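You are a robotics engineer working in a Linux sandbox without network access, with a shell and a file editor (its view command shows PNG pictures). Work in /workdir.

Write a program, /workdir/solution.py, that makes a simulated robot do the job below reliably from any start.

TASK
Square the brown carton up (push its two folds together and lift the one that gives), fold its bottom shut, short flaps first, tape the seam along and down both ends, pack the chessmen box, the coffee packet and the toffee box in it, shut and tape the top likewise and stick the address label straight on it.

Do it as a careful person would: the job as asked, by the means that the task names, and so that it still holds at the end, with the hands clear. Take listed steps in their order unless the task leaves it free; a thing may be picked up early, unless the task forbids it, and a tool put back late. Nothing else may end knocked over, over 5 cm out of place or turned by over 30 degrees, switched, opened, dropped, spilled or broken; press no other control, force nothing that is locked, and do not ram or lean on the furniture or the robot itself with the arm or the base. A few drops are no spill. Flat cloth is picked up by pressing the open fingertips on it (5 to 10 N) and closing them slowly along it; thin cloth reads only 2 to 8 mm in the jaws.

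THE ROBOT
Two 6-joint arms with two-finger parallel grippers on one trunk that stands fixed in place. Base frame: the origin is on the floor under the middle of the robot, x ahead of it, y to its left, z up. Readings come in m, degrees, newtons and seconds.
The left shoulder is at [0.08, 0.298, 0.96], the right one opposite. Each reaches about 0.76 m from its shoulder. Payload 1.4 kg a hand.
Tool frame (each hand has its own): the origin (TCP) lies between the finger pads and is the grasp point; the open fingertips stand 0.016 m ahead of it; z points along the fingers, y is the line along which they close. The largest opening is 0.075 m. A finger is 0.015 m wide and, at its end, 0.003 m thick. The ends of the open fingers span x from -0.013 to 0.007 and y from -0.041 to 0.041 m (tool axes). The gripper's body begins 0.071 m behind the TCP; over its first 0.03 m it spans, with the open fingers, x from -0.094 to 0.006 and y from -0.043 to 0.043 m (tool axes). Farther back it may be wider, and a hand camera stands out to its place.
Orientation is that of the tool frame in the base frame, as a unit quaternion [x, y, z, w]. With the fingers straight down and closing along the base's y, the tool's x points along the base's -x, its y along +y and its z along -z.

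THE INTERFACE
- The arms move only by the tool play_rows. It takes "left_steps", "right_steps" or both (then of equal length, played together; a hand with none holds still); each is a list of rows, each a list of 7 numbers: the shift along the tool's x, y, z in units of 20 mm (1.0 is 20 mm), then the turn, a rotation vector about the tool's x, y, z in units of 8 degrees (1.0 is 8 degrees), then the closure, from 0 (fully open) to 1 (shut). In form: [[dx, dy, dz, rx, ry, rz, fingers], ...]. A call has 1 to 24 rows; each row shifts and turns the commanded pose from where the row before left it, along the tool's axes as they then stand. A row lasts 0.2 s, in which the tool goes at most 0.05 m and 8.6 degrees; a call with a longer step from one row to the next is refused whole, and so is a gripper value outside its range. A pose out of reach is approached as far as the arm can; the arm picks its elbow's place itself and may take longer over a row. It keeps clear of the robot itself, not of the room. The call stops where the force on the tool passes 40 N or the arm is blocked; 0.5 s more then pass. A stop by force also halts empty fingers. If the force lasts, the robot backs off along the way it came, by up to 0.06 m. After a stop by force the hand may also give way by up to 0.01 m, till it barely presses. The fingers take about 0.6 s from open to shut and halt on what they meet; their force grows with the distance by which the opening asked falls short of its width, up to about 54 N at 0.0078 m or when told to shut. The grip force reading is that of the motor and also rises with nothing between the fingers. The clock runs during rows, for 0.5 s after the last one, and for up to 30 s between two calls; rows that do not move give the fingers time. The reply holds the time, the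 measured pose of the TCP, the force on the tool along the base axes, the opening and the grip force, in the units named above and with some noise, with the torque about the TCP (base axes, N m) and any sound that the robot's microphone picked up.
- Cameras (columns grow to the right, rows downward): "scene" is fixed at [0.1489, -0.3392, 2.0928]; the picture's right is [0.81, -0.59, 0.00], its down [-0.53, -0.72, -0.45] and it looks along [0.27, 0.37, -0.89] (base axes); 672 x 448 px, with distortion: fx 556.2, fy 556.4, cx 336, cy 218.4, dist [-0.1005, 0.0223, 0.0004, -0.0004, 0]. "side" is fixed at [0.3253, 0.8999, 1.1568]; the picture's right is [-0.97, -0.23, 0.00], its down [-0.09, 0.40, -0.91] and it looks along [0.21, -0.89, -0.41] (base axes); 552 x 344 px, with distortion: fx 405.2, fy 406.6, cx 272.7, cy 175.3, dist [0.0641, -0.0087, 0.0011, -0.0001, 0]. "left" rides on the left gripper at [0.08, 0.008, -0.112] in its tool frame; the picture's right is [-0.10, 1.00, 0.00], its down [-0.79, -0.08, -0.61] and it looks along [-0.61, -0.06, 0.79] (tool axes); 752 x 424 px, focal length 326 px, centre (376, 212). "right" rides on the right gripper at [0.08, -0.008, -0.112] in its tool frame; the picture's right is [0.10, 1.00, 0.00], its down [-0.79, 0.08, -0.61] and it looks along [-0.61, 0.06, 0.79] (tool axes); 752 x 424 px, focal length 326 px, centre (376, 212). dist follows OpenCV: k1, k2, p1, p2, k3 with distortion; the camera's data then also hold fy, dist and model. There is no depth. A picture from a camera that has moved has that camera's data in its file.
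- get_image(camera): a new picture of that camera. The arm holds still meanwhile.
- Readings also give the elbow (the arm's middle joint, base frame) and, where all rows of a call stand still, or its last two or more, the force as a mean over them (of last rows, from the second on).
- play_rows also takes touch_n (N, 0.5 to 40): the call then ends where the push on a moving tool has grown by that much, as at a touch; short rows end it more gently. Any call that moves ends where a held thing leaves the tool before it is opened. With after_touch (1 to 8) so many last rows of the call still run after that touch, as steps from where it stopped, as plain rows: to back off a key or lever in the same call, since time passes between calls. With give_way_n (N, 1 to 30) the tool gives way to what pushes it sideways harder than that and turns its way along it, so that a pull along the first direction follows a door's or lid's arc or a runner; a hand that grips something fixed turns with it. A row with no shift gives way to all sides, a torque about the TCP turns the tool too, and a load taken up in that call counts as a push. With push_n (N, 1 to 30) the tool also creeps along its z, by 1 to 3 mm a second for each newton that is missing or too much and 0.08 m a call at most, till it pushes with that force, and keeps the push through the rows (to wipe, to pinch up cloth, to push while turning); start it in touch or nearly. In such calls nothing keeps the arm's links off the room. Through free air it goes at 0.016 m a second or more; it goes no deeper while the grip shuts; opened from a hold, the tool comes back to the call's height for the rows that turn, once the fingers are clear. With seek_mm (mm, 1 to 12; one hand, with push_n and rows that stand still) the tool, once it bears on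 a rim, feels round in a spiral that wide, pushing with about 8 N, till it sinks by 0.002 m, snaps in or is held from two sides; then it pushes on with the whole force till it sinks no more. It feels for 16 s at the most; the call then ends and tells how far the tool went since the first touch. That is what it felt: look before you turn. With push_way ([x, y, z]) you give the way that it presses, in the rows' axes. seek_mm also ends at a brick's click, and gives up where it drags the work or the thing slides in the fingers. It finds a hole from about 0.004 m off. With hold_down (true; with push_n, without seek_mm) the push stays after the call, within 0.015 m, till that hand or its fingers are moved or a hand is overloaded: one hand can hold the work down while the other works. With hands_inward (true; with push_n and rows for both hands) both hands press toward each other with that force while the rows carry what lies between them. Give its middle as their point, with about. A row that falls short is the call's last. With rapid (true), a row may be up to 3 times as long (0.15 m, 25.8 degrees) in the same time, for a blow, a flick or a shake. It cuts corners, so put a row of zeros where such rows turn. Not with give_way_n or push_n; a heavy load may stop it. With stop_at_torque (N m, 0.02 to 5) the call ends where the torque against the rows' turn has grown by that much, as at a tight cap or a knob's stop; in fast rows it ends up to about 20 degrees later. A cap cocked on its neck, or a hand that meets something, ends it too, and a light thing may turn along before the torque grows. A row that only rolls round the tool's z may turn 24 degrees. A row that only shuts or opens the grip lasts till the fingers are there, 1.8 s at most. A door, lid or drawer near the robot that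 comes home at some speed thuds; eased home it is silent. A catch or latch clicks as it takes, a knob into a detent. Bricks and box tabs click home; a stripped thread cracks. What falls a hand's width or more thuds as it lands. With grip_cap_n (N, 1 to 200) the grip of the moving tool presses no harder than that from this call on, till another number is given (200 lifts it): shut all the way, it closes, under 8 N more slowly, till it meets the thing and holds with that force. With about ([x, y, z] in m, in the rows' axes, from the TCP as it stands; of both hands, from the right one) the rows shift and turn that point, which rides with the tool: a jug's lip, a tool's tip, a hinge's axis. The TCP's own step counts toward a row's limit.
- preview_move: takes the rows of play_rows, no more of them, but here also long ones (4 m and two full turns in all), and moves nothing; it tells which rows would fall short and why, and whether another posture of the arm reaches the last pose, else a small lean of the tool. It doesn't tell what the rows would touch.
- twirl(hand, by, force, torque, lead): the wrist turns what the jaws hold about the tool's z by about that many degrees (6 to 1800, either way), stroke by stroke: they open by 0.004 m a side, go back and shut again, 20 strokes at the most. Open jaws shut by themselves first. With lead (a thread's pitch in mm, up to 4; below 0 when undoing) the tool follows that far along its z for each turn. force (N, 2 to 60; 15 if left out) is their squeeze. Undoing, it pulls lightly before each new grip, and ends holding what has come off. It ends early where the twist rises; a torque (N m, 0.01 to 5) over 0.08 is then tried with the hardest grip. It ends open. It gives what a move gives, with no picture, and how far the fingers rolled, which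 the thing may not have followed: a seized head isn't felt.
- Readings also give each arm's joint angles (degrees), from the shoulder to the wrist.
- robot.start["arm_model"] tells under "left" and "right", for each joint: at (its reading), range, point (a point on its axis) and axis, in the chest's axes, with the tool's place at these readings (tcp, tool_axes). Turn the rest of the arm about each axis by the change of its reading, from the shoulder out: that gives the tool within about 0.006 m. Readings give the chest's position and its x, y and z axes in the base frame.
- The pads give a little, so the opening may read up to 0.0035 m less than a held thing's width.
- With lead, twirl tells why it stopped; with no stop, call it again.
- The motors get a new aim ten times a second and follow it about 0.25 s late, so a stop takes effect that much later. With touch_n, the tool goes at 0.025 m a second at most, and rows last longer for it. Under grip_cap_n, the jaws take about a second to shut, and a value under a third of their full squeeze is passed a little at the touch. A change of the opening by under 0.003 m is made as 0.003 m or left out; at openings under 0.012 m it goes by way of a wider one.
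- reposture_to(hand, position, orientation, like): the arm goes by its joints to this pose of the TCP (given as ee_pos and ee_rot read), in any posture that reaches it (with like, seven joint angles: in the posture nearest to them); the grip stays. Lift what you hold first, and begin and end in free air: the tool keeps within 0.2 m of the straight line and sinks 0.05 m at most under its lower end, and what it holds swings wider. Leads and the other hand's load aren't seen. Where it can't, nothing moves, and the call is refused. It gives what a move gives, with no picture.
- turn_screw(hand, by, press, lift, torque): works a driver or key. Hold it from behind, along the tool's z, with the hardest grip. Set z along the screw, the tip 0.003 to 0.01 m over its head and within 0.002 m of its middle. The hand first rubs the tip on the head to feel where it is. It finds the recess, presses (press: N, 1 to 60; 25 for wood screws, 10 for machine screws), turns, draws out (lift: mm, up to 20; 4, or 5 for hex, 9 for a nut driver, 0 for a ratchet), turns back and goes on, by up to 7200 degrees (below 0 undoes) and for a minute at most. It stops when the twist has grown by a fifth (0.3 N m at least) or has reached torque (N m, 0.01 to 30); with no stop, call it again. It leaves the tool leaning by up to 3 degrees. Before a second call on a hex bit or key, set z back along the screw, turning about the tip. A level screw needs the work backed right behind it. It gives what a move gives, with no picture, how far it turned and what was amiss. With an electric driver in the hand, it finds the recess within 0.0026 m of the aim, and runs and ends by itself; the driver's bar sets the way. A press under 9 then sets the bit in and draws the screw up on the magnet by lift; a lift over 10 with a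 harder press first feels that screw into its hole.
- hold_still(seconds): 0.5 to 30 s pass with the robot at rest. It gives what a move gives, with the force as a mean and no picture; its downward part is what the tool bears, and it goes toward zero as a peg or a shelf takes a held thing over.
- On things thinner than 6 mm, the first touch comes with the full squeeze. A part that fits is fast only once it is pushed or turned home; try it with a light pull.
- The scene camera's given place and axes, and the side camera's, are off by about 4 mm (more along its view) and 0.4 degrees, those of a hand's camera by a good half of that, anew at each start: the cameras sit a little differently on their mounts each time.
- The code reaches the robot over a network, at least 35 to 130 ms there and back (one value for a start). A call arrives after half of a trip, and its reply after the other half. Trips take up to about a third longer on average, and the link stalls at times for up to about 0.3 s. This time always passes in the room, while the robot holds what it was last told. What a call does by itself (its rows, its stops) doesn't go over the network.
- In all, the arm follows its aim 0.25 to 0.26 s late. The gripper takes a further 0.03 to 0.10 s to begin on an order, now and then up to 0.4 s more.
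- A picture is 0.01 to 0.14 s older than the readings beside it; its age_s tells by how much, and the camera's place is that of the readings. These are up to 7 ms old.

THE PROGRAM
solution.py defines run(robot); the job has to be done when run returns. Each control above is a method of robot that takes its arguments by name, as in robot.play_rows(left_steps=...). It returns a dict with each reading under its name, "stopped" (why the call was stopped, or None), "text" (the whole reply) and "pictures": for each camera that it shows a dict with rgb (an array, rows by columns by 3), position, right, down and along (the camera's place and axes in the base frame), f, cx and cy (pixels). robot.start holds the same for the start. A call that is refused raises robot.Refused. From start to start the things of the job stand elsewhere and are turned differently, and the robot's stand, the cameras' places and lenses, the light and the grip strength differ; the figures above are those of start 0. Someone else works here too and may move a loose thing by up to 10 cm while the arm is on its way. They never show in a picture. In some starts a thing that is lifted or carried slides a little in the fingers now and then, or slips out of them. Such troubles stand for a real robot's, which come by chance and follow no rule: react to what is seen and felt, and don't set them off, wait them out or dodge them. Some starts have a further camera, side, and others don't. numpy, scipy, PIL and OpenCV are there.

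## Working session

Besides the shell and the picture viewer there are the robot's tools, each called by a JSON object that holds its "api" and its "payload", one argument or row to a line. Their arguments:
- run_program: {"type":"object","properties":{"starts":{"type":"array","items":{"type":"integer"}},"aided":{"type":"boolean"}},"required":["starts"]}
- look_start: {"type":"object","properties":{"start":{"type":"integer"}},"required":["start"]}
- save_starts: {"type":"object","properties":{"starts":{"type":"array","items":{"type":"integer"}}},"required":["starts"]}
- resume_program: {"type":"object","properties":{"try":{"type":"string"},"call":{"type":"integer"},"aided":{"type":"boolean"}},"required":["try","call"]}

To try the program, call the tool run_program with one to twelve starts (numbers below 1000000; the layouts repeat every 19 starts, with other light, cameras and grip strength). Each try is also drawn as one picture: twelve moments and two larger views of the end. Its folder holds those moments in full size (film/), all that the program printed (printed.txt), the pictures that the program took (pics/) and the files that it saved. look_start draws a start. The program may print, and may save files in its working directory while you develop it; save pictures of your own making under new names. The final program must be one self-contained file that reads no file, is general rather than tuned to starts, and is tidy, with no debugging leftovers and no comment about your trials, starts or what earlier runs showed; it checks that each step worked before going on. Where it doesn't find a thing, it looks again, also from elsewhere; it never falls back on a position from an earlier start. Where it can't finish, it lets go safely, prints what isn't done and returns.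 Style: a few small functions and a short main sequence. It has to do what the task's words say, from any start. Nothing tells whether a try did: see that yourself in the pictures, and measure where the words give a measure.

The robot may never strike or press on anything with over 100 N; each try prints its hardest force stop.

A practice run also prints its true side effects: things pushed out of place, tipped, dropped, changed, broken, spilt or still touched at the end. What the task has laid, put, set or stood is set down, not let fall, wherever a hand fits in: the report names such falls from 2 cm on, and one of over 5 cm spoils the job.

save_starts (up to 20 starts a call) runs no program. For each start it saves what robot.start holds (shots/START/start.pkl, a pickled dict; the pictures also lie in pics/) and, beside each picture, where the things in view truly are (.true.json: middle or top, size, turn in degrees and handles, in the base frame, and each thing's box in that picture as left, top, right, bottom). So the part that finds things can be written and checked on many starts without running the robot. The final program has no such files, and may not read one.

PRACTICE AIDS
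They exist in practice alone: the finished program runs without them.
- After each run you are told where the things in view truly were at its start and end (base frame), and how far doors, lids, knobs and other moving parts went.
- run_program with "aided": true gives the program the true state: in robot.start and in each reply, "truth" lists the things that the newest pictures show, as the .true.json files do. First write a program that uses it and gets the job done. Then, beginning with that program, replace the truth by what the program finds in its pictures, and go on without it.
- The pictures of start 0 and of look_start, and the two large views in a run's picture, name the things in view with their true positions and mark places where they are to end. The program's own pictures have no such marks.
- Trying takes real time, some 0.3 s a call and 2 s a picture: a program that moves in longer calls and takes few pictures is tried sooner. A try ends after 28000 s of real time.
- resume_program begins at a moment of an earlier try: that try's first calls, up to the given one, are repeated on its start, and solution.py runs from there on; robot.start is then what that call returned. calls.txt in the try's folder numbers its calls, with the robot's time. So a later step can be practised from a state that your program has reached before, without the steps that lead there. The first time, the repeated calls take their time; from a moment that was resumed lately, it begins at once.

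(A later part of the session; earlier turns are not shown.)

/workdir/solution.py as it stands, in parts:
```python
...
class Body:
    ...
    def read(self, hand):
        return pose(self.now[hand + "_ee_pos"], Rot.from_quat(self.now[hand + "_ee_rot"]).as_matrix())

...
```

```bash
cd /workdir && cat src/25_gun.py src/27_look.py src/30_hand.py src/50_tape.py
```

```text
def disc(radius, z, n):
    """So many boxes, laid across each other, that together are nearly round."""
    half = radius * np.tan(np.pi / 2 / n)
    return np.array([block((-radius, radius), (-half, half), z) @ turn(Z, 180 * k / n) for k in range(n)])


ROLLER, ROLL, RADIUS = np.array([0.231, -0.033, 0]), np.array([0.128, 0.027, 0]), 0.012
GUN = [block((-0.06, 0.064), (-0.0105, 0.0105), (-0.014, 0.014)), *(ROLL + disc(0.0515, (-0.026, 0.027), 5)), ROLLER + block((-0.06, 0.012), (-0.012, 0.026), (-0.029, 0.026))]


def gun_grip(lean, facing=1):
    """The tool's pose in the gun's frame, with its camera toward the nose or (facing -1) away from it."""
    return tip((0.055 if facing > 0 else 0.005 + 0.001 * lean, 0, -0.019), turn(Y, -lean) @ aim(-Z, facing * X))


def brick(size, colour):
    return Thing(pose((0, 0, TABLE + size[2] / 2)), (CUBE - 0.5) * size, colour)


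GOODS = {"chessmen box": brick((0.125, 0.055, 0.042), "wood"), "coffee packet": brick((0.105, 0.056, 0.04), "red"), "toffee box": brick((0.09, 0.05, 0.034), "blue")}
LYING = aim(-X, -Y)
MODELS = {"carton": Carton(pose((0, 0, TABLE + 0.0063), LYING), 2), "gun": Thing(pose((0, 0, TABLE + 0.029)), GUN, "warm", 6),
          "label": Thing(pose((0, 0, TABLE + 0.075)), block((-0.057, 0.057), (-0.038, 0.038), (0, 0.0003)), "white"), **GOODS}
FEEDER = block((-0.033, 0.085), (-0.06, 0.06), (-0.075, -0.001))


def viewpoint(target, azimuth, slant, distance, roll=0):
    """The tool's pose from which its camera sees the target beyond the fingertips."""
    return back(pose(target, leaning(azimuth, slant) @ turn(Z, roll)), distance) @ inv(pose((0.08, 0, -0.112), aim((-0.36, 0, 0.93), X)))


REST = {"left": viewpoint((0.44, 0.15, 0.8), -60, 52, 0.46, 15), "right": viewpoint((0.44, 0.15, 0.8), 72, 58, 0.6, -20)}


def rest(b, room, *hands):
    for hand in hands:
        if not np.allclose(b.goal[hand].T, REST[hand], atol=1e-4):
            room.travel(hand, REST[hand], rest=1)
        if b.closure[hand]:
            b.grip(hand, 0, 2)


def look(b):
    return [View(b, camera) for camera in b.mount]


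def look_around(b, room, hand, target, count):
    """Pictures of a place by one hand, from postures that differ as much as they can."""
    arm, clearance, rng = b.arm[hand], room.gauge(hand, gap=0.075), np.random.default_rng(1)
    postures, views = [], []
    for azimuth, slant, roll, distance in rng.uniform((-180, 5, -180, 0.3), (180, 50, 180, 0.45), (1500, 4)):
        q, margin = arm.solve(viewpoint(target, azimuth, slant, distance, roll))
        if margin > 10 and abs(q[4] - 90) < 60 and clearance(q) > 0.05:
            postures.append(q)
    visited = [np.mean(postures, axis=0)] if postures else []
    for _ in postures[:count]:
        visited.append(max(postures, key=lambda q: np.linalg.norm((q - visited) / np.std(postures, axis=0).clip(1), axis=1).min()))
        room.travel(hand, arm.chain(visited[-1])[0], keep=0.04, rest=1)
        views.append(View(b, hand))
    return views


def calibrate(b, views, *things):
    """Find the joints' offsets and the arms' and cameras' true seats from pictures of flat things, and with them those things."""
    cameras = list(b.mount)
    seats = [[0.002, 0.002, 0.003] + [0.25] * 3 if c in HANDS else [0.004, 0.004, 0.008] + [0.4] * 3 for c in cameras]
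    spread = np.ravel([[0.6, 0.5, 0.5, 2.5, 2.5, 2.5], [0.01, 0.004, 0.004, 0.35, 0.35, 0.01]] * 2 + seats + [thing.spread()[:6] for thing in things])

    def placed(x):
        return [thing.moved(thing.pose @ nudge(d)) for thing, d in zip(things, x.reshape(-1, 6)[-len(things):])]

    def model(x):
        x = x.reshape(-1, 6)
        b.arm["left"].adjust(*x[:2])
        b.arm["right"].adjust(*x[2:4])
        b.mount = dict(zip(cameras, x[4:]))
        return [at(eye, boxes) for boxes, eye in product([thing.boxes() for thing in placed(x)], [inv(view.eye()) for view in views])]

    x, met = fit(views * len(things), [v.score(thing.colour) for thing in things for v in views], model, spread, (0.05, 0.04, 0.025, 0.015, 0.008, 0.005, 0.003, 0.003))
    for view in views:
        view.place()
    b.goal = {h: Step(b.tool(h)) for h in HANDS}
    print("calibrated", round(met, 2), *np.round(x.reshape(-1, 6)[:4] * ([[1] * 6, [1e3] * 3 + [1] * 3] * 2), 1))  # dbg
    require(met > 0.6, "the pictures don't agree")
    return placed(x)


def find_table(views):
    places = cells((0, 0.7), (-0.8, 1), TABLE)
    grey = np.ma.masked_invalid(fuse(views, [v.score("grey") for v in views], places))
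    near = (grey[4:] - grey[:-4])[:90, 80:290].mean(1).argmax() + 2
    rise = (grey[:, 4:] - grey[:, :-4])[near + 5:].mean(0)
    right, left = places[0, [rise[:95].argmax() + 2, rise[280:].argmin() + 282], 1]
    return Thing(np.eye(4), block((places[near, 0, 0], 1), (right, left), (0.5, TABLE)))


def cloud(views):
    """Points of printed detail that two hand cameras' pictures agree on."""
    marks, points = [], []
    for view in views:
        mask = view.cover([block((0.5, 1), (-0.2, 0.55), (TABLE, 1.02))]) & ~view.hidden
        keys, looks = cv2.SIFT_create(700, contrastThreshold=0.02).detectAndCompute(np.uint8(np.clip(170 * view.rgb.mean(2), 0, 255)), np.uint8(mask))
        if view.camera in HANDS and len(keys) > 1:
            marks.append((view.pose[:3, 3], np.c_[(cv2.KeyPoint_convert(keys) - view.centre) / view.focal, np.ones(len(keys))] @ view.pose[:3, :3].T, looks))
    for (p, rays_p, looks_p), (q, rays_q, looks_q) in combinations(marks, 2):
        for first, second in cv2.BFMatcher().knnMatch(looks_p, looks_q, 2):
            if first.distance < 0.8 * second.distance:
                u, v = unit(rays_p[first.queryIdx]), unit(rays_q[first.trainIdx])
                s, t = np.linalg.lstsq(np.c_[u, -v], q - p, rcond=None)[0]
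                if u @ v < 0.98 and np.linalg.norm(p + s * u - q - t * v) < 0.003:
                    points.append(p + s * u)
    return np.reshape(points, (-1, 3))


def find_leaflet(views):
    points = cloud(views)
    points = points[distances(points, np.array([block((0.5, 1.1), (-0.25, 0.6), (TABLE + 0.05, 1.02))]))[:, 0] < 0]
    require(len(points) > 10, "the leaflet isn't found")
    planes = [(np.abs((points - p) @ turn(Z, yaw) @ turn(Y, 28) @ X) < 0.005, yaw) for p in points[::1 + len(points) // 100] for yaw in range(-25, 26)]
    on, yaw = max(planes, key=lambda plane: plane[0].sum())
    x, y, z = (points[on] @ turn(Z, yaw)).T
    right, left = np.sort(y)[[1, -2]]
    foot = turn(Z, yaw) @ (np.median(x - (z - TABLE) * np.tan(np.radians(28))), (right + left) / 2, TABLE)
    half = max(0.215, 0.39 - (left - right) / 2)
    return Thing(pose(foot, turn(Z, yaw)), block((0, 0.03), (-half, half), (0, 0.3)) @ turn(Y, -28))


def refine(views, scores, thing, spread):
    """The share of a thing's outline that is met once it is fitted to the pictures, and the fitted thing."""
    def model(x):
        boxes = thing.varied(x).boxes()[:thing.coloured]
        return [view.local(boxes) for view in views]

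    x, met = fit(views, scores, model, spread, (0.02, 0.012, 0.006, 0.004))
    return met, thing.varied(x)


def locate(room, name, views, guesses, roam=0.14):
    """Bring a thing's pose up to date if these pictures show it within so far of one of the guesses, the likeliest first.

    Where its last place is hidden, only a very good match counts as a move."""
    def rated(guess, rank):
        met, thing = refine(views, scores, guess, guess.spread())
        free = distances(np.array([[*thing.pose[:2, 3], TABLE + 0.004]]), solids).min() > 0
        return free * met - 0.03 * min(rank, 2) - doubt * (min(effort(thing.pose, g.pose) for g in guesses) > 0.1), thing

    others = [thing for other, thing in room.things.items() if other not in (name, "table", "leaflet", *room.lost) and (name, other) != ("label", "feeder")]
    middle, colour = guesses[0].pose[:3, 3], guesses[0].colour
    scores = [v.score(colour, [box for t in others if v.local(t.pose[:3, 3])[2] < v.local(middle)[2] or {t.colour, colour} == {"brown", "wood"} for box in t.boxes()]) for v in views]
    doubt = 0.1 if name in room.lost or name not in room.things or np.isfinite(fuse(views, scores, guesses[0].boxes().mean(1))).any() else 0.35
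    low, high = room.things["table"].parts[0, [0, 7], :2] + np.c_[[1, -1]] * (-0.03 if name == "gun" else 0.04)
    area = np.c_[np.maximum(middle[:2] - roam, low), np.minimum(middle[:2] + roam, high)]
    taken = solids = np.concatenate([thing.solid() for thing in (*others, room.things["leaflet"])])
    yaws = range(-90, 90, 9) if name in GOODS else range(-180, 180, 8) if name in room.lost - {"label"} else range(-54, 55, 6)
    found = [rated(guess, rank) for rank, guess in enumerate(guesses)]
    for rank, guess in [*enumerate(guesses)] * 2:
        if max(met for met, _ in found) < 0.7:
            guess = search(views, scores, guess, area, yaws, taken)
            found.append(rated(guess, rank))
            taken = np.r_[taken, [guess.pose[:3, 3] + (CUBE - 0.5) * (0.03, 0.03, 0.3)]] if rank == len(guesses) - 1 else taken
    met, thing = max(found, key=lambda f: f[0])
    report(room, name, thing, met, len(found))  # dbg
    if met > 0.48:
        room.things[name] = room.seen[name] = thing
        room.lost.discard(name)
        if name == "label":
            room.things["feeder"] = Thing(thing.pose, FEEDER)
    return met > 0.48


def find(b, room, name, *guesses):
    """Look for a thing where it was or may be now; failing that, look for it everywhere, also from elsewhere with the free hands."""
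    guesses, views = list(guesses) or [room.things[name]], look(b)
    if not locate(room, name, views, guesses):
        room.lost.add(name)
        if not locate(room, name, views, guesses, roam=1):
            for hand in HANDS:
                if b.closure[hand] < 1 and not b.goal[hand].wrench.any():
                    views += look_around(b, room, hand, guesses[0].pose[:3, 3], 2)
                    rest(b, room, hand)
            require(locate(room, name, views + look(b), guesses, roam=1), f"the {name} isn't found")
    return room.things[name]


def postures(room):
    """How the carton may be by now: as intended, as last seen, or with its walls or long flaps sprung back."""
    c, seen = room.things["carton"], room.seen["carton"]
    sprung = [Carton(c.pose, c.angle, c.under, c.over * (0.55, 1, 0.55, 1))] * bool(c.over[2] > 70 and not room.sealed)
    return [c] + [seen] * (seen is not c) + sprung + [c.varied(change * np.eye(11)[6]) for change in (-25, -50, -70) if seen.angle < 78 and c.angle + change > 0]


def survey(b, room):
    """Calibrate the arms and find everything on the table."""
    room.things = {"unseen": Thing(np.eye(4), [block((0.1, 1), (-0.7, 0.9), (0.5, 0.82)), block((0.57, 1), (-0.2, 0.55), (0.5, 1.02))])}
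    rest(b, room, *sorted(HANDS, key=lambda h: -b.tool(h)[2, 3]))
    views = look(b)
    carton = search(views, [v.score("brown") for v in views], MODELS["carton"], ((0.15, 0.75), (-0.4, 0.6)), range(-60, 61, 6))
    for hand, side in zip(HANDS, (0.5, -0.22)):
        for target, count in ((carton.pose[:3, 3], 7), ((0.38, side, TABLE), 2)):
            views += look_around(b, room, hand, target, count) + [View(b, "scene")]
        rest(b, room, hand)
    room.seen["carton"], = calibrate(b, views, carton)
    room.things = dict(room.seen, table=find_table(views), leaflet=find_leaflet(views))
    for name in ("gun", "label", *GOODS):
        guess = MODELS[name].moved(pose(carton.pose[:3, 3] * (1, 1, 0)) @ MODELS[name].pose)
        if not locate(room, name, views, [guess], roam=1):
            find(b, room, name, guess)
    for hand in HANDS:
        views += look_around(b, room, hand, room.things["label"].pose[:3, 3], 3)
        rest(b, room, hand)
    room.things["carton"], room.things["label"] = calibrate(b, views, room.things["carton"], room.things["label"])


def grid(xs, ys, yaws):
    """Poses on the floor's plan; x and y are in centimetres."""
    turns = [turn(Z, yaw) for yaw in yaws]
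    return [pose((x / 100, y / 100, 0), R) for x, y, R in product(xs, ys, turns)]


def effort(A, B):
    """A handicap for going from one pose to another."""
    return 3 * np.linalg.norm((A - B)[:2, 3]) + 0.25 * np.linalg.norm((A - B)[:3, :3])


def set_on(thing, T, lift=0.0):
    """The thing in this pose, but at the height where it rests on the table."""
    return thing.moved(up(T, TABLE + lift - thing.moved(T).boxes()[..., 2].min()))


def footprint(T, *spans):
    """A place on the table, as rectangles around a pose."""
    return Thing(up(T, TABLE - T[2, 3]), [block(x, y, (0, 0.15)) for x, y in spans])


def confirm(b, room, name, views=None):
    """Make sure, with the hand close by, that a thing is still where it was.

    Glare or the hand may hide it, so a doubt that a look with free hands has just disproved doesn't count again."""
    before, doubted = room.things[name], room.doubted.pop(name, None)
    disproved = doubted and name not in room.lost and effort(doubted.pose, before.pose) < 0.1
    found = locate(room, name, views or look(b), [before])
    if not found or effort(before.pose, room.things[name].pose) > 0.1:
        room.doubted[name] = before
        if not (found or disproved):
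            room.lost.add(name)
        require(disproved, f"the {name} has moved" if found else f"the {name} is out of sight")
        room.things[name] = before
    return room.things[name]


def clamp(b, hand, width, force=200):
    b.grip(hand, 1, 6, grip_cap_n=force)
    require(0.85 * width - 0.002 < b.opening(hand) < width + 0.006, f"the {hand} hand has no proper grip")
    b.clamped[hand] = b.opening(hand)


def let_go(b, room, hand, gap):
    room.held.pop(hand, None)
    b.load[hand] = (0, Z)
    b.grip(hand, max(0, 1 - gap / 0.075), 3)


def from_above(grip, *poses):
    return [up(T @ grip, z) for T in poses for z in (0.055, 0)]


def reaches(room, hand, grip, T, slack=None):
    """Whether the arm comes down on a good there with its elbow bent; near full stretch its friction reads as a large force."""
    arm = room.body.arm[hand]
    return all(q[2] > 33 + (arm.slack if slack is None else slack) and margin > 3 for q, margin in map(arm.solve, from_above(grip, T)))


def pick(b, room, hand, name, grip):
    """Take the gun or a good from above and lift it a little. A good that is as wide in the jaws as it should be high lies on its side."""
    weight, force = (2, 25) if name in GOODS else (3, 200)
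    b.closure[hand] = 0 if name in GOODS else 0.3
    room.travel(hand, up(room.things[name].pose @ grip, 0.055), keep=0.02, rest=1)
    thing = confirm(b, room, name)
    if name in GOODS and not reaches(room, hand, grip, thing.pose, 0):
        b.arm[hand].slack += 9
        raise Trouble(f"the {name} is harder to reach than it seemed")
    b.move(**{hand: [up(thing.pose @ grip, 0.05), thing.pose @ grip]}, speed=0.07)
    try:
        clamp(b, hand, thing.size[1], force)
    except Trouble:
        if name in GOODS and abs(b.opening(hand) - thing.size[2]) < 0.005:
            room.things[name] = set_on(brick(thing.size[[0, 2, 1]], thing.colour), thing.pose)
        raise
    check(b, room, "gripped")
    room.homes.setdefault(name, thing.pose)
    room.lost.add(name)
    room.held[hand], b.load[hand] = (name, grip), (weight, at(inv(grip), thing.parts.mean((0, 1))))
    b.move(**{hand: up(thing.pose @ grip, 0.025)}, speed=0.08)


def put(b, room, hand, T):
    name, grip = room.held[hand]
    thing = set_on(room.things[name], T)
    room.travel(hand, up(thing.pose @ grip, 0.025), keep=0.015, speed=0.15)
    b.move(**{hand: thing.pose @ grip}, speed=0.05)
    check(b, room, "put")
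    room.things[name] = thing
    let_go(b, room, hand, thing.size[1] + 0.03)
    b.move(**{hand: up(thing.pose @ grip, 0.055)}, speed=0.1)


def pressing(room, name, hand, spot, poses):
    """The hand's poses with the edge of its shut fingers on a spot of a thing in these poses, or None."""
    side, options = 1 if hand == "left" else -1, []
    for azimuth, tilt, facing in product(range(-30, 121, 15), (25, 40, 62) if name in GOODS else (25, 40, 52, 62), (1, -1)):
        R = turn(Z, -side * azimuth) @ turn(Y, -tilt) @ turn(Z, 90 * facing) @ DOWN
        way = [tip(at(T, spot), R, (0, -0.003 * facing, TIP)) for T in poses]
        options.append(({hand: way + [back(way[0], 0.03), back(way[-1], 0.03)]}, tilt / 150 + abs(azimuth - 75) / 300, way))
    return room.choose(options, ("fingers", name), gap=0)


def drag(b, room, name, goal, spots, force, speed=0.06):
    """Slide a thing toward the goal by fingertips on these spots of it, pressed down with this force."""
    thing, ways = room.things[name], {}
    poses = [blend(thing.pose, goal, s) for s in np.linspace(0, 1, 5)]
    for hand, spot in spots.items():
        ways[hand] = require(pressing(room, name, hand, spot, poses), f"the {name} is out of reach")
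        b.closure[hand] = 1
        room.travel(hand, back(ways[hand][0], 0.03), keep=0.02, rest=1)
    confirm(b, room, name)
    room.things[name] = thing.moved(goal)
    b.move(**{h: [w[0], Step(w[0], -force * Z)] for h, w in ways.items()}, speed=0.06)
    b.move(**{h: [Step(B, force * (0.5 * unit((B - A)[:3, 3] + 1e-4 * Z) - Z)) for A, B in zip(w, w[1:])] for h, w in ways.items()}, speed=speed)
    check(b, room, "dragged")
    b.move(**{h: [w[-1], back(w[-1], 0.03)] for h, w in ways.items()}, speed=0.08, rest=1)
    find(b, room, name, *(thing.moved(T) for T in poses[::-1]))
    rest(b, room, *spots)


END = LONG / 2 + CARD + RADIUS
TAPING = gun_grip(10)
CARRYING = [gun_grip(lean, -1) for lean in (35, 25, 45, 15, 5, -3)] + [gun_grip(lean) for lean in (10, 20, 0)]


def roller(carton, grip, x, z, slope, force=(0, 0, 0)):
    """The gun's roller on the line of the seam, at a height over the shut flaps. When steep, it leans away from the right arm."""
    T = carton.pose @ tip((x, 0, z + TOP), turn(X, -3 * ramp(slope, 70, 84)) @ turn(Y, -slope) @ aim(Y, -X), ROLLER)
    return Step(T @ grip, carton.pose[:3, :3] @ force, at(inv(grip), ROLLER))


def roller_approach(carton):
    """The left hand's way from over the carton to before its near end, well away from the right arm."""
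    way = (-0.09, 0.04, 0.055, 70), (-END - 0.025, 0.02, 0.03, 80), (-END - 0.025, 0, -0.02, 84)
    return [roller(carton.moved(carton.pose @ pose(y * Y)), TAPING, x, z, slope).T for x, y, z, slope in way]


def sidestep(carton):
    """The right hand's way off the seam."""
    return [up(holder(carton, along, aside), z) for along, aside, z in ((0.04, -0.005, 0.008), (0.025, -0.05, 0.015), (-0.05, -0.125, 0.03))]


def move_gun(b, room, places, then=lambda T: [], fits=None):
    """The left hand lays the gun on one of these places, from where it can go on to the poses then(place)."""
    def grips_at(gun):
        return [grip for grip in CARRYING if room.choose([({"left": from_above(grip, gun.pose)}, 0, True)], ("gun", "fingers"), 0.055)]

    if not grips_at(room.things["gun"]):
        fetch(b, room, "gun", lambda gun: len(grips_at(gun)) > 1)
    gun = room.things["gun"]
    options = [({"left": from_above(grip, T, gun.pose) + then(T)}, 0.2 * effort(T, gun.pose) + 0.05 * k, (grip, T)) for k, grip in enumerate(grips_at(gun)) for T in places]
    grip, T = require(room.choose(options, ("gun", "fingers"), 0.055, fits and (lambda option: fits(gun.moved(option[1])))), "the tape gun can't be moved")
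    pick(b, room, "left", "gun", grip)
    put(b, room, "left", T)
    find(b, room, "gun")


def park_gun(b, room):
    """Lay the gun out of the carton's way and so that the left hand can take it for taping."""
    def clear(gun):
        return room.besides(**room.places).spare(gun, ("gun",), 0.09) / 0.08

    gun = room.things["gun"]
    if not room.choose([({"left": from_above(TAPING, gun.pose)}, 0, gun)], ("gun", "fingers"), 0.055, clear):
        places = [T @ MODELS["gun"].pose for T in grid(range(20, 45, 3), range(48, 79, 3), range(-70, 1, 10))]
        move_gun(b, room, places, partial(from_above, TAPING), clear)


def actual_grip(view, tool):
    """How the gun sits in the left hand, from the rims of its hub and its roll in that hand's picture."""
    rims = ROLL + disc(0.0368, (0.0247, 0.025), 12), ROLL + disc(0.0525, (0.0242, 0.0245), 12)
    view.hidden[:] = False
    x, met = fit([view] * 2, [view.score("red"), view.score("warm")], lambda x: [view.local(at(tool @ nudge(x) @ inv(TAPING), rim)) for rim in rims],
                 np.array([0.008, 0.0005, 0.005, 0.5, 6, 0.5]), (0.016, 0.012, 0.008, 0.004, 0.002, 0.001))
    print("   gun in hand", (x * [1e3, 1e3, 1e3, 1, 1, 1]).round(1), round(met, 2))  # dbg
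    require(met > 0.5 and abs(x[4]) < 9 and abs(x[0]) < 0.018, "the tape gun has slid in the fingers")
    return TAPING @ inv(nudge(x))


def lead_roller(b, carton, grip, *way, speed=0.03, rest=0):
    """Draw the roller through these points and tell where it has got to."""
    b.move(left=[roller(carton, grip, *point) for point in way], speed=speed, rest=rest)
    rolled(b, carton, grip)  # dbg
    return at(inv(carton.pose) @ b.tool("left") @ inv(grip), ROLLER) - TOP * Z


def tape_near_end(draw):
    """Roll up the near wall, lead the roller over the edge against the tape's pull and press it on the flaps."""
    draw((-END - 0.02, -0.043, 84), (-END, -0.043, 84), (-END, -0.043, 84, 6 * X), rest=3)
    draw((-END, -0.008, 84, 5.5 * X))
    draw((-END, -0.002, 84, 2 * X), (0.005 - END, RADIUS + 0.005, 80, X))
    x = -0.09
    for _ in range(6):
        lag = -0.09 - draw((x, RADIUS + 0.002, 75, 0.5 * X))[0]
        if lag < 0.005:
            return require(draw((x, RADIUS, 75, -12 * Z))[2] > -0.01, "the roller is off the carton")
        x += lag
    raise Trouble("the tape gun is stuck")


def tape_far_end(b, draw):
    """Keep the roller pressed down until it drops off the edge, roll down the wall and tilt the blade into the tape."""
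    require(any(draw((x, RADIUS, 48, (0.5, 0, -7)))[2] < 0 for x in (0.13, 0.14, 0.15, 0.16)), "the roller doesn't pass the edge")
    wall = draw((END + 0.022, -0.005, 44), (END + 0.02, -0.027, 40), (END + 0.004, -0.027, 40), (END + 0.004, -0.027, 40, -5 * X), rest=1)[0]
    draw((wall - 0.001, -0.027, 40, -6 * X), (wall - 0.001, -0.035, 40, -6 * X))
    whole = "snap" not in b.heard
    draw((wall - 0.001, -0.047, 40, -6 * X))
    b.heard = ""
    for slope in range(49, 66, 4):
        draw((wall - 0.001, -0.047, slope, -6 * X))
        if "snap" in b.heard:
            break
    draw((wall + 0.005, -0.047, slope), (END + 0.04, -0.04, 55))
    require("snap" in b.heard, "the tape isn't cut")
    require(whole, "the tape has torn")


def bare_spots(views, carton):
    """How many places along the seam and down its ends show plain card."""
    spots = [((x, 0, TOP), Z) for x in np.arange(-0.095, 0.1, 0.005)] + [((end * (LONG / 2 + CARD), 0, TOP - z), end * X) for end in (-1, 1) for z in (0.018, 0.024, 0.03)]
    middles, normals = np.moveaxis(spots, 1, 0)
    points, contrasts = at(carton.pose, middles[:, None] + np.outer((-0.011, 0.011, -0.045, 0.045), Y)), []
    for view in views:
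        rays = at(inv(carton.pose), view.pose[:3, 3]) - middles
        facing = (rays * normals).sum(1) > 0.35 * np.linalg.norm(rays, axis=1)
        contrasts.append(np.where(facing, sample(view.score("tape"), view.project(points)) @ (0.5, 0.5, -0.5, -0.5), np.nan))
    print("   tape", (100 * np.nan_to_num(np.fmax.reduce(contrasts), nan=0.99)[[*range(0, 39, 4), *range(39, 45)]]).astype(int))  # dbg
    return (np.fmax.reduce(contrasts) < 0.05).sum()


def tape(b, room):
    """The left hand draws the gun up the near end, along the seam and down the far end; the right hand holds the carton."""
    rest(b, room, "left")
    c = find(b, room, "carton")
    pick(b, room, "left", "gun", TAPING)
    room.travel("left", roller_approach(c)[0], keep=0.02)
    b.move(left=roller_approach(c), speed=0.1, rest=1)
    draw = partial(lead_roller, b, c, actual_grip(View(b, "left"), b.tool("left")))
    tape_near_end(draw)
    b.heard = ""
    b.move(right=sidestep(c), speed=0.1)
    draw((-0.02, RADIUS, 62, (0.5, 0, -12)), (0.09, RADIUS, 50, (0.5, 0, -12)), speed=0.04)
    require("rip" in b.heard, "no tape comes off the roll")
    b.move(right=[up(holder(c, -0.02), 0.03), holder(c, -0.02), Step(holder(c, -0.02), -18 * Z)], speed=0.1)
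    draw((0.1, RADIUS, 48, (0.5, 0, -7)))
    tape_far_end(b, draw)
    room.sealed = True
    b.move(right=[b.goal["right"].T, up(b.goal["right"].T, 0.04)])
    rest(b, room, "right")
    put(b, room, "left", room.things["gun"].pose)
    rest(b, room, "left")


def seal(b, room):
    """Shut and tape the carton's upper end, and see that the tape has no gap."""
    if not room.sealed:
        fold(b, room)
        tape(b, room)
    views = look(b)
    room.sealed = bare_spots(views, confirm(b, room, "carton", views)) < 2
    require(room.sealed, "the tape has a gap")
```

```bash
cd /workdir && python3 -c "import ast;ast.parse(open('solution.py').read());print('parses')" && for d in runs/124_start*; do cmp -s $d/solution.py solution.py && echo -n "same " || echo -n "DIFF($d) "; done; echo; ls runs/124_start191/film | tr '\n' ' '; grep -c "Not done" runs/124_start*/printed.txt
```

```text
parses
same same same same same same same same same same same same 
00_0s.png 01_51s.png 02_97s.png 03_157s.png 04_234s.png 05_312s.png 06_413s.png 07_474s.png 08_560s.png 09_647s.png 10_687s.png 11_735s.png runs/124_start191/printed.txt:1
runs/124_start193/printed.txt:0
runs/124_start196/printed.txt:0
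runs/124_start199/printed.txt:0
runs/124_start200/printed.txt:0
runs/124_start205/printed.txt:0
runs/124_start220/printed.txt:0
runs/124_start221/printed.txt:0
runs/124_start222/printed.txt:0
runs/124_start223/printed.txt:0
runs/124_start226/printed.txt:0
runs/124_start227/printed.txt:0
```

View /workdir/runs/124_start191/film.png

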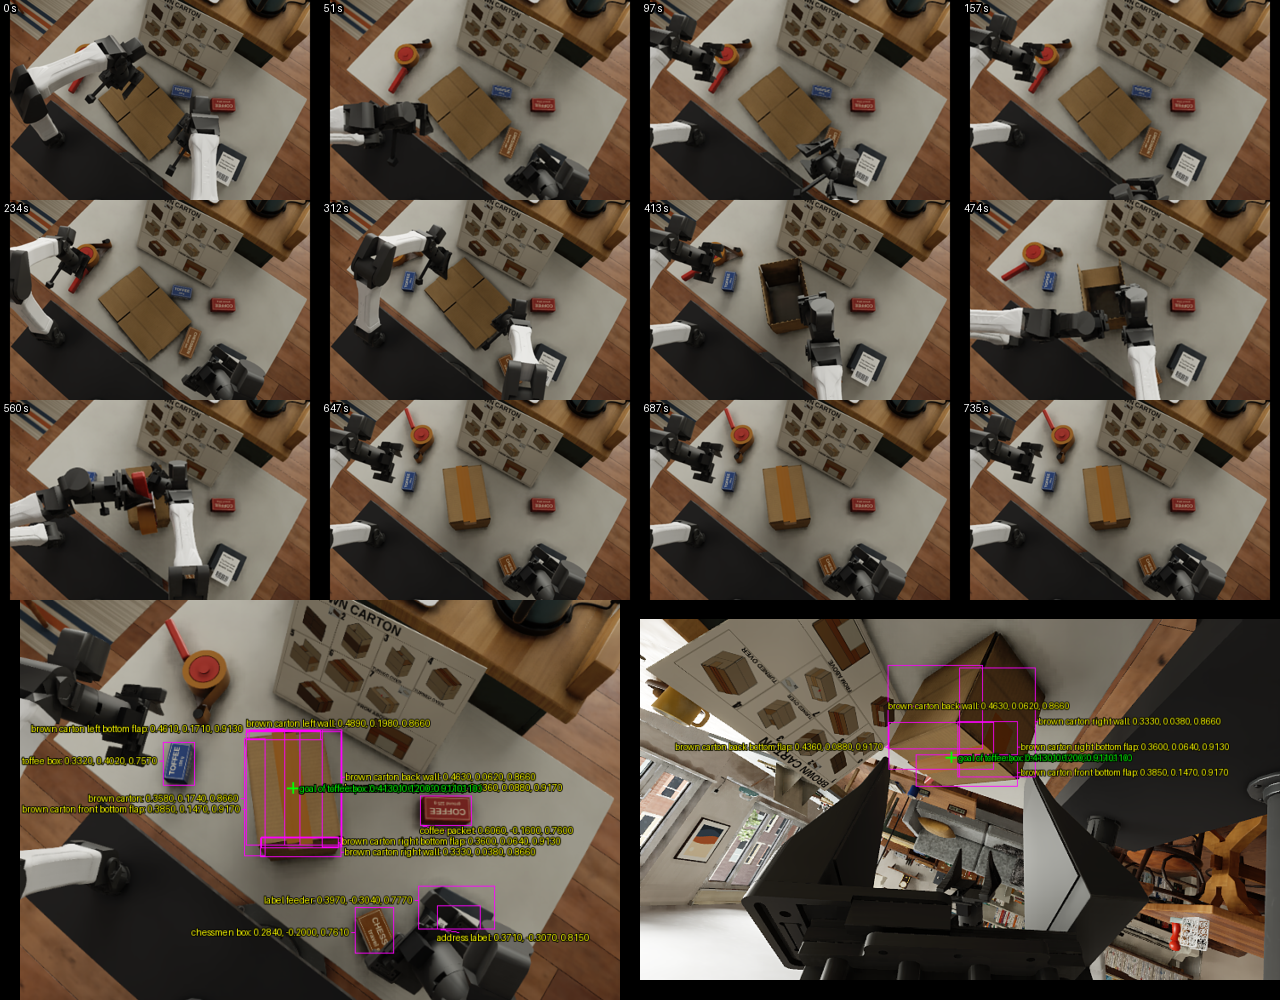

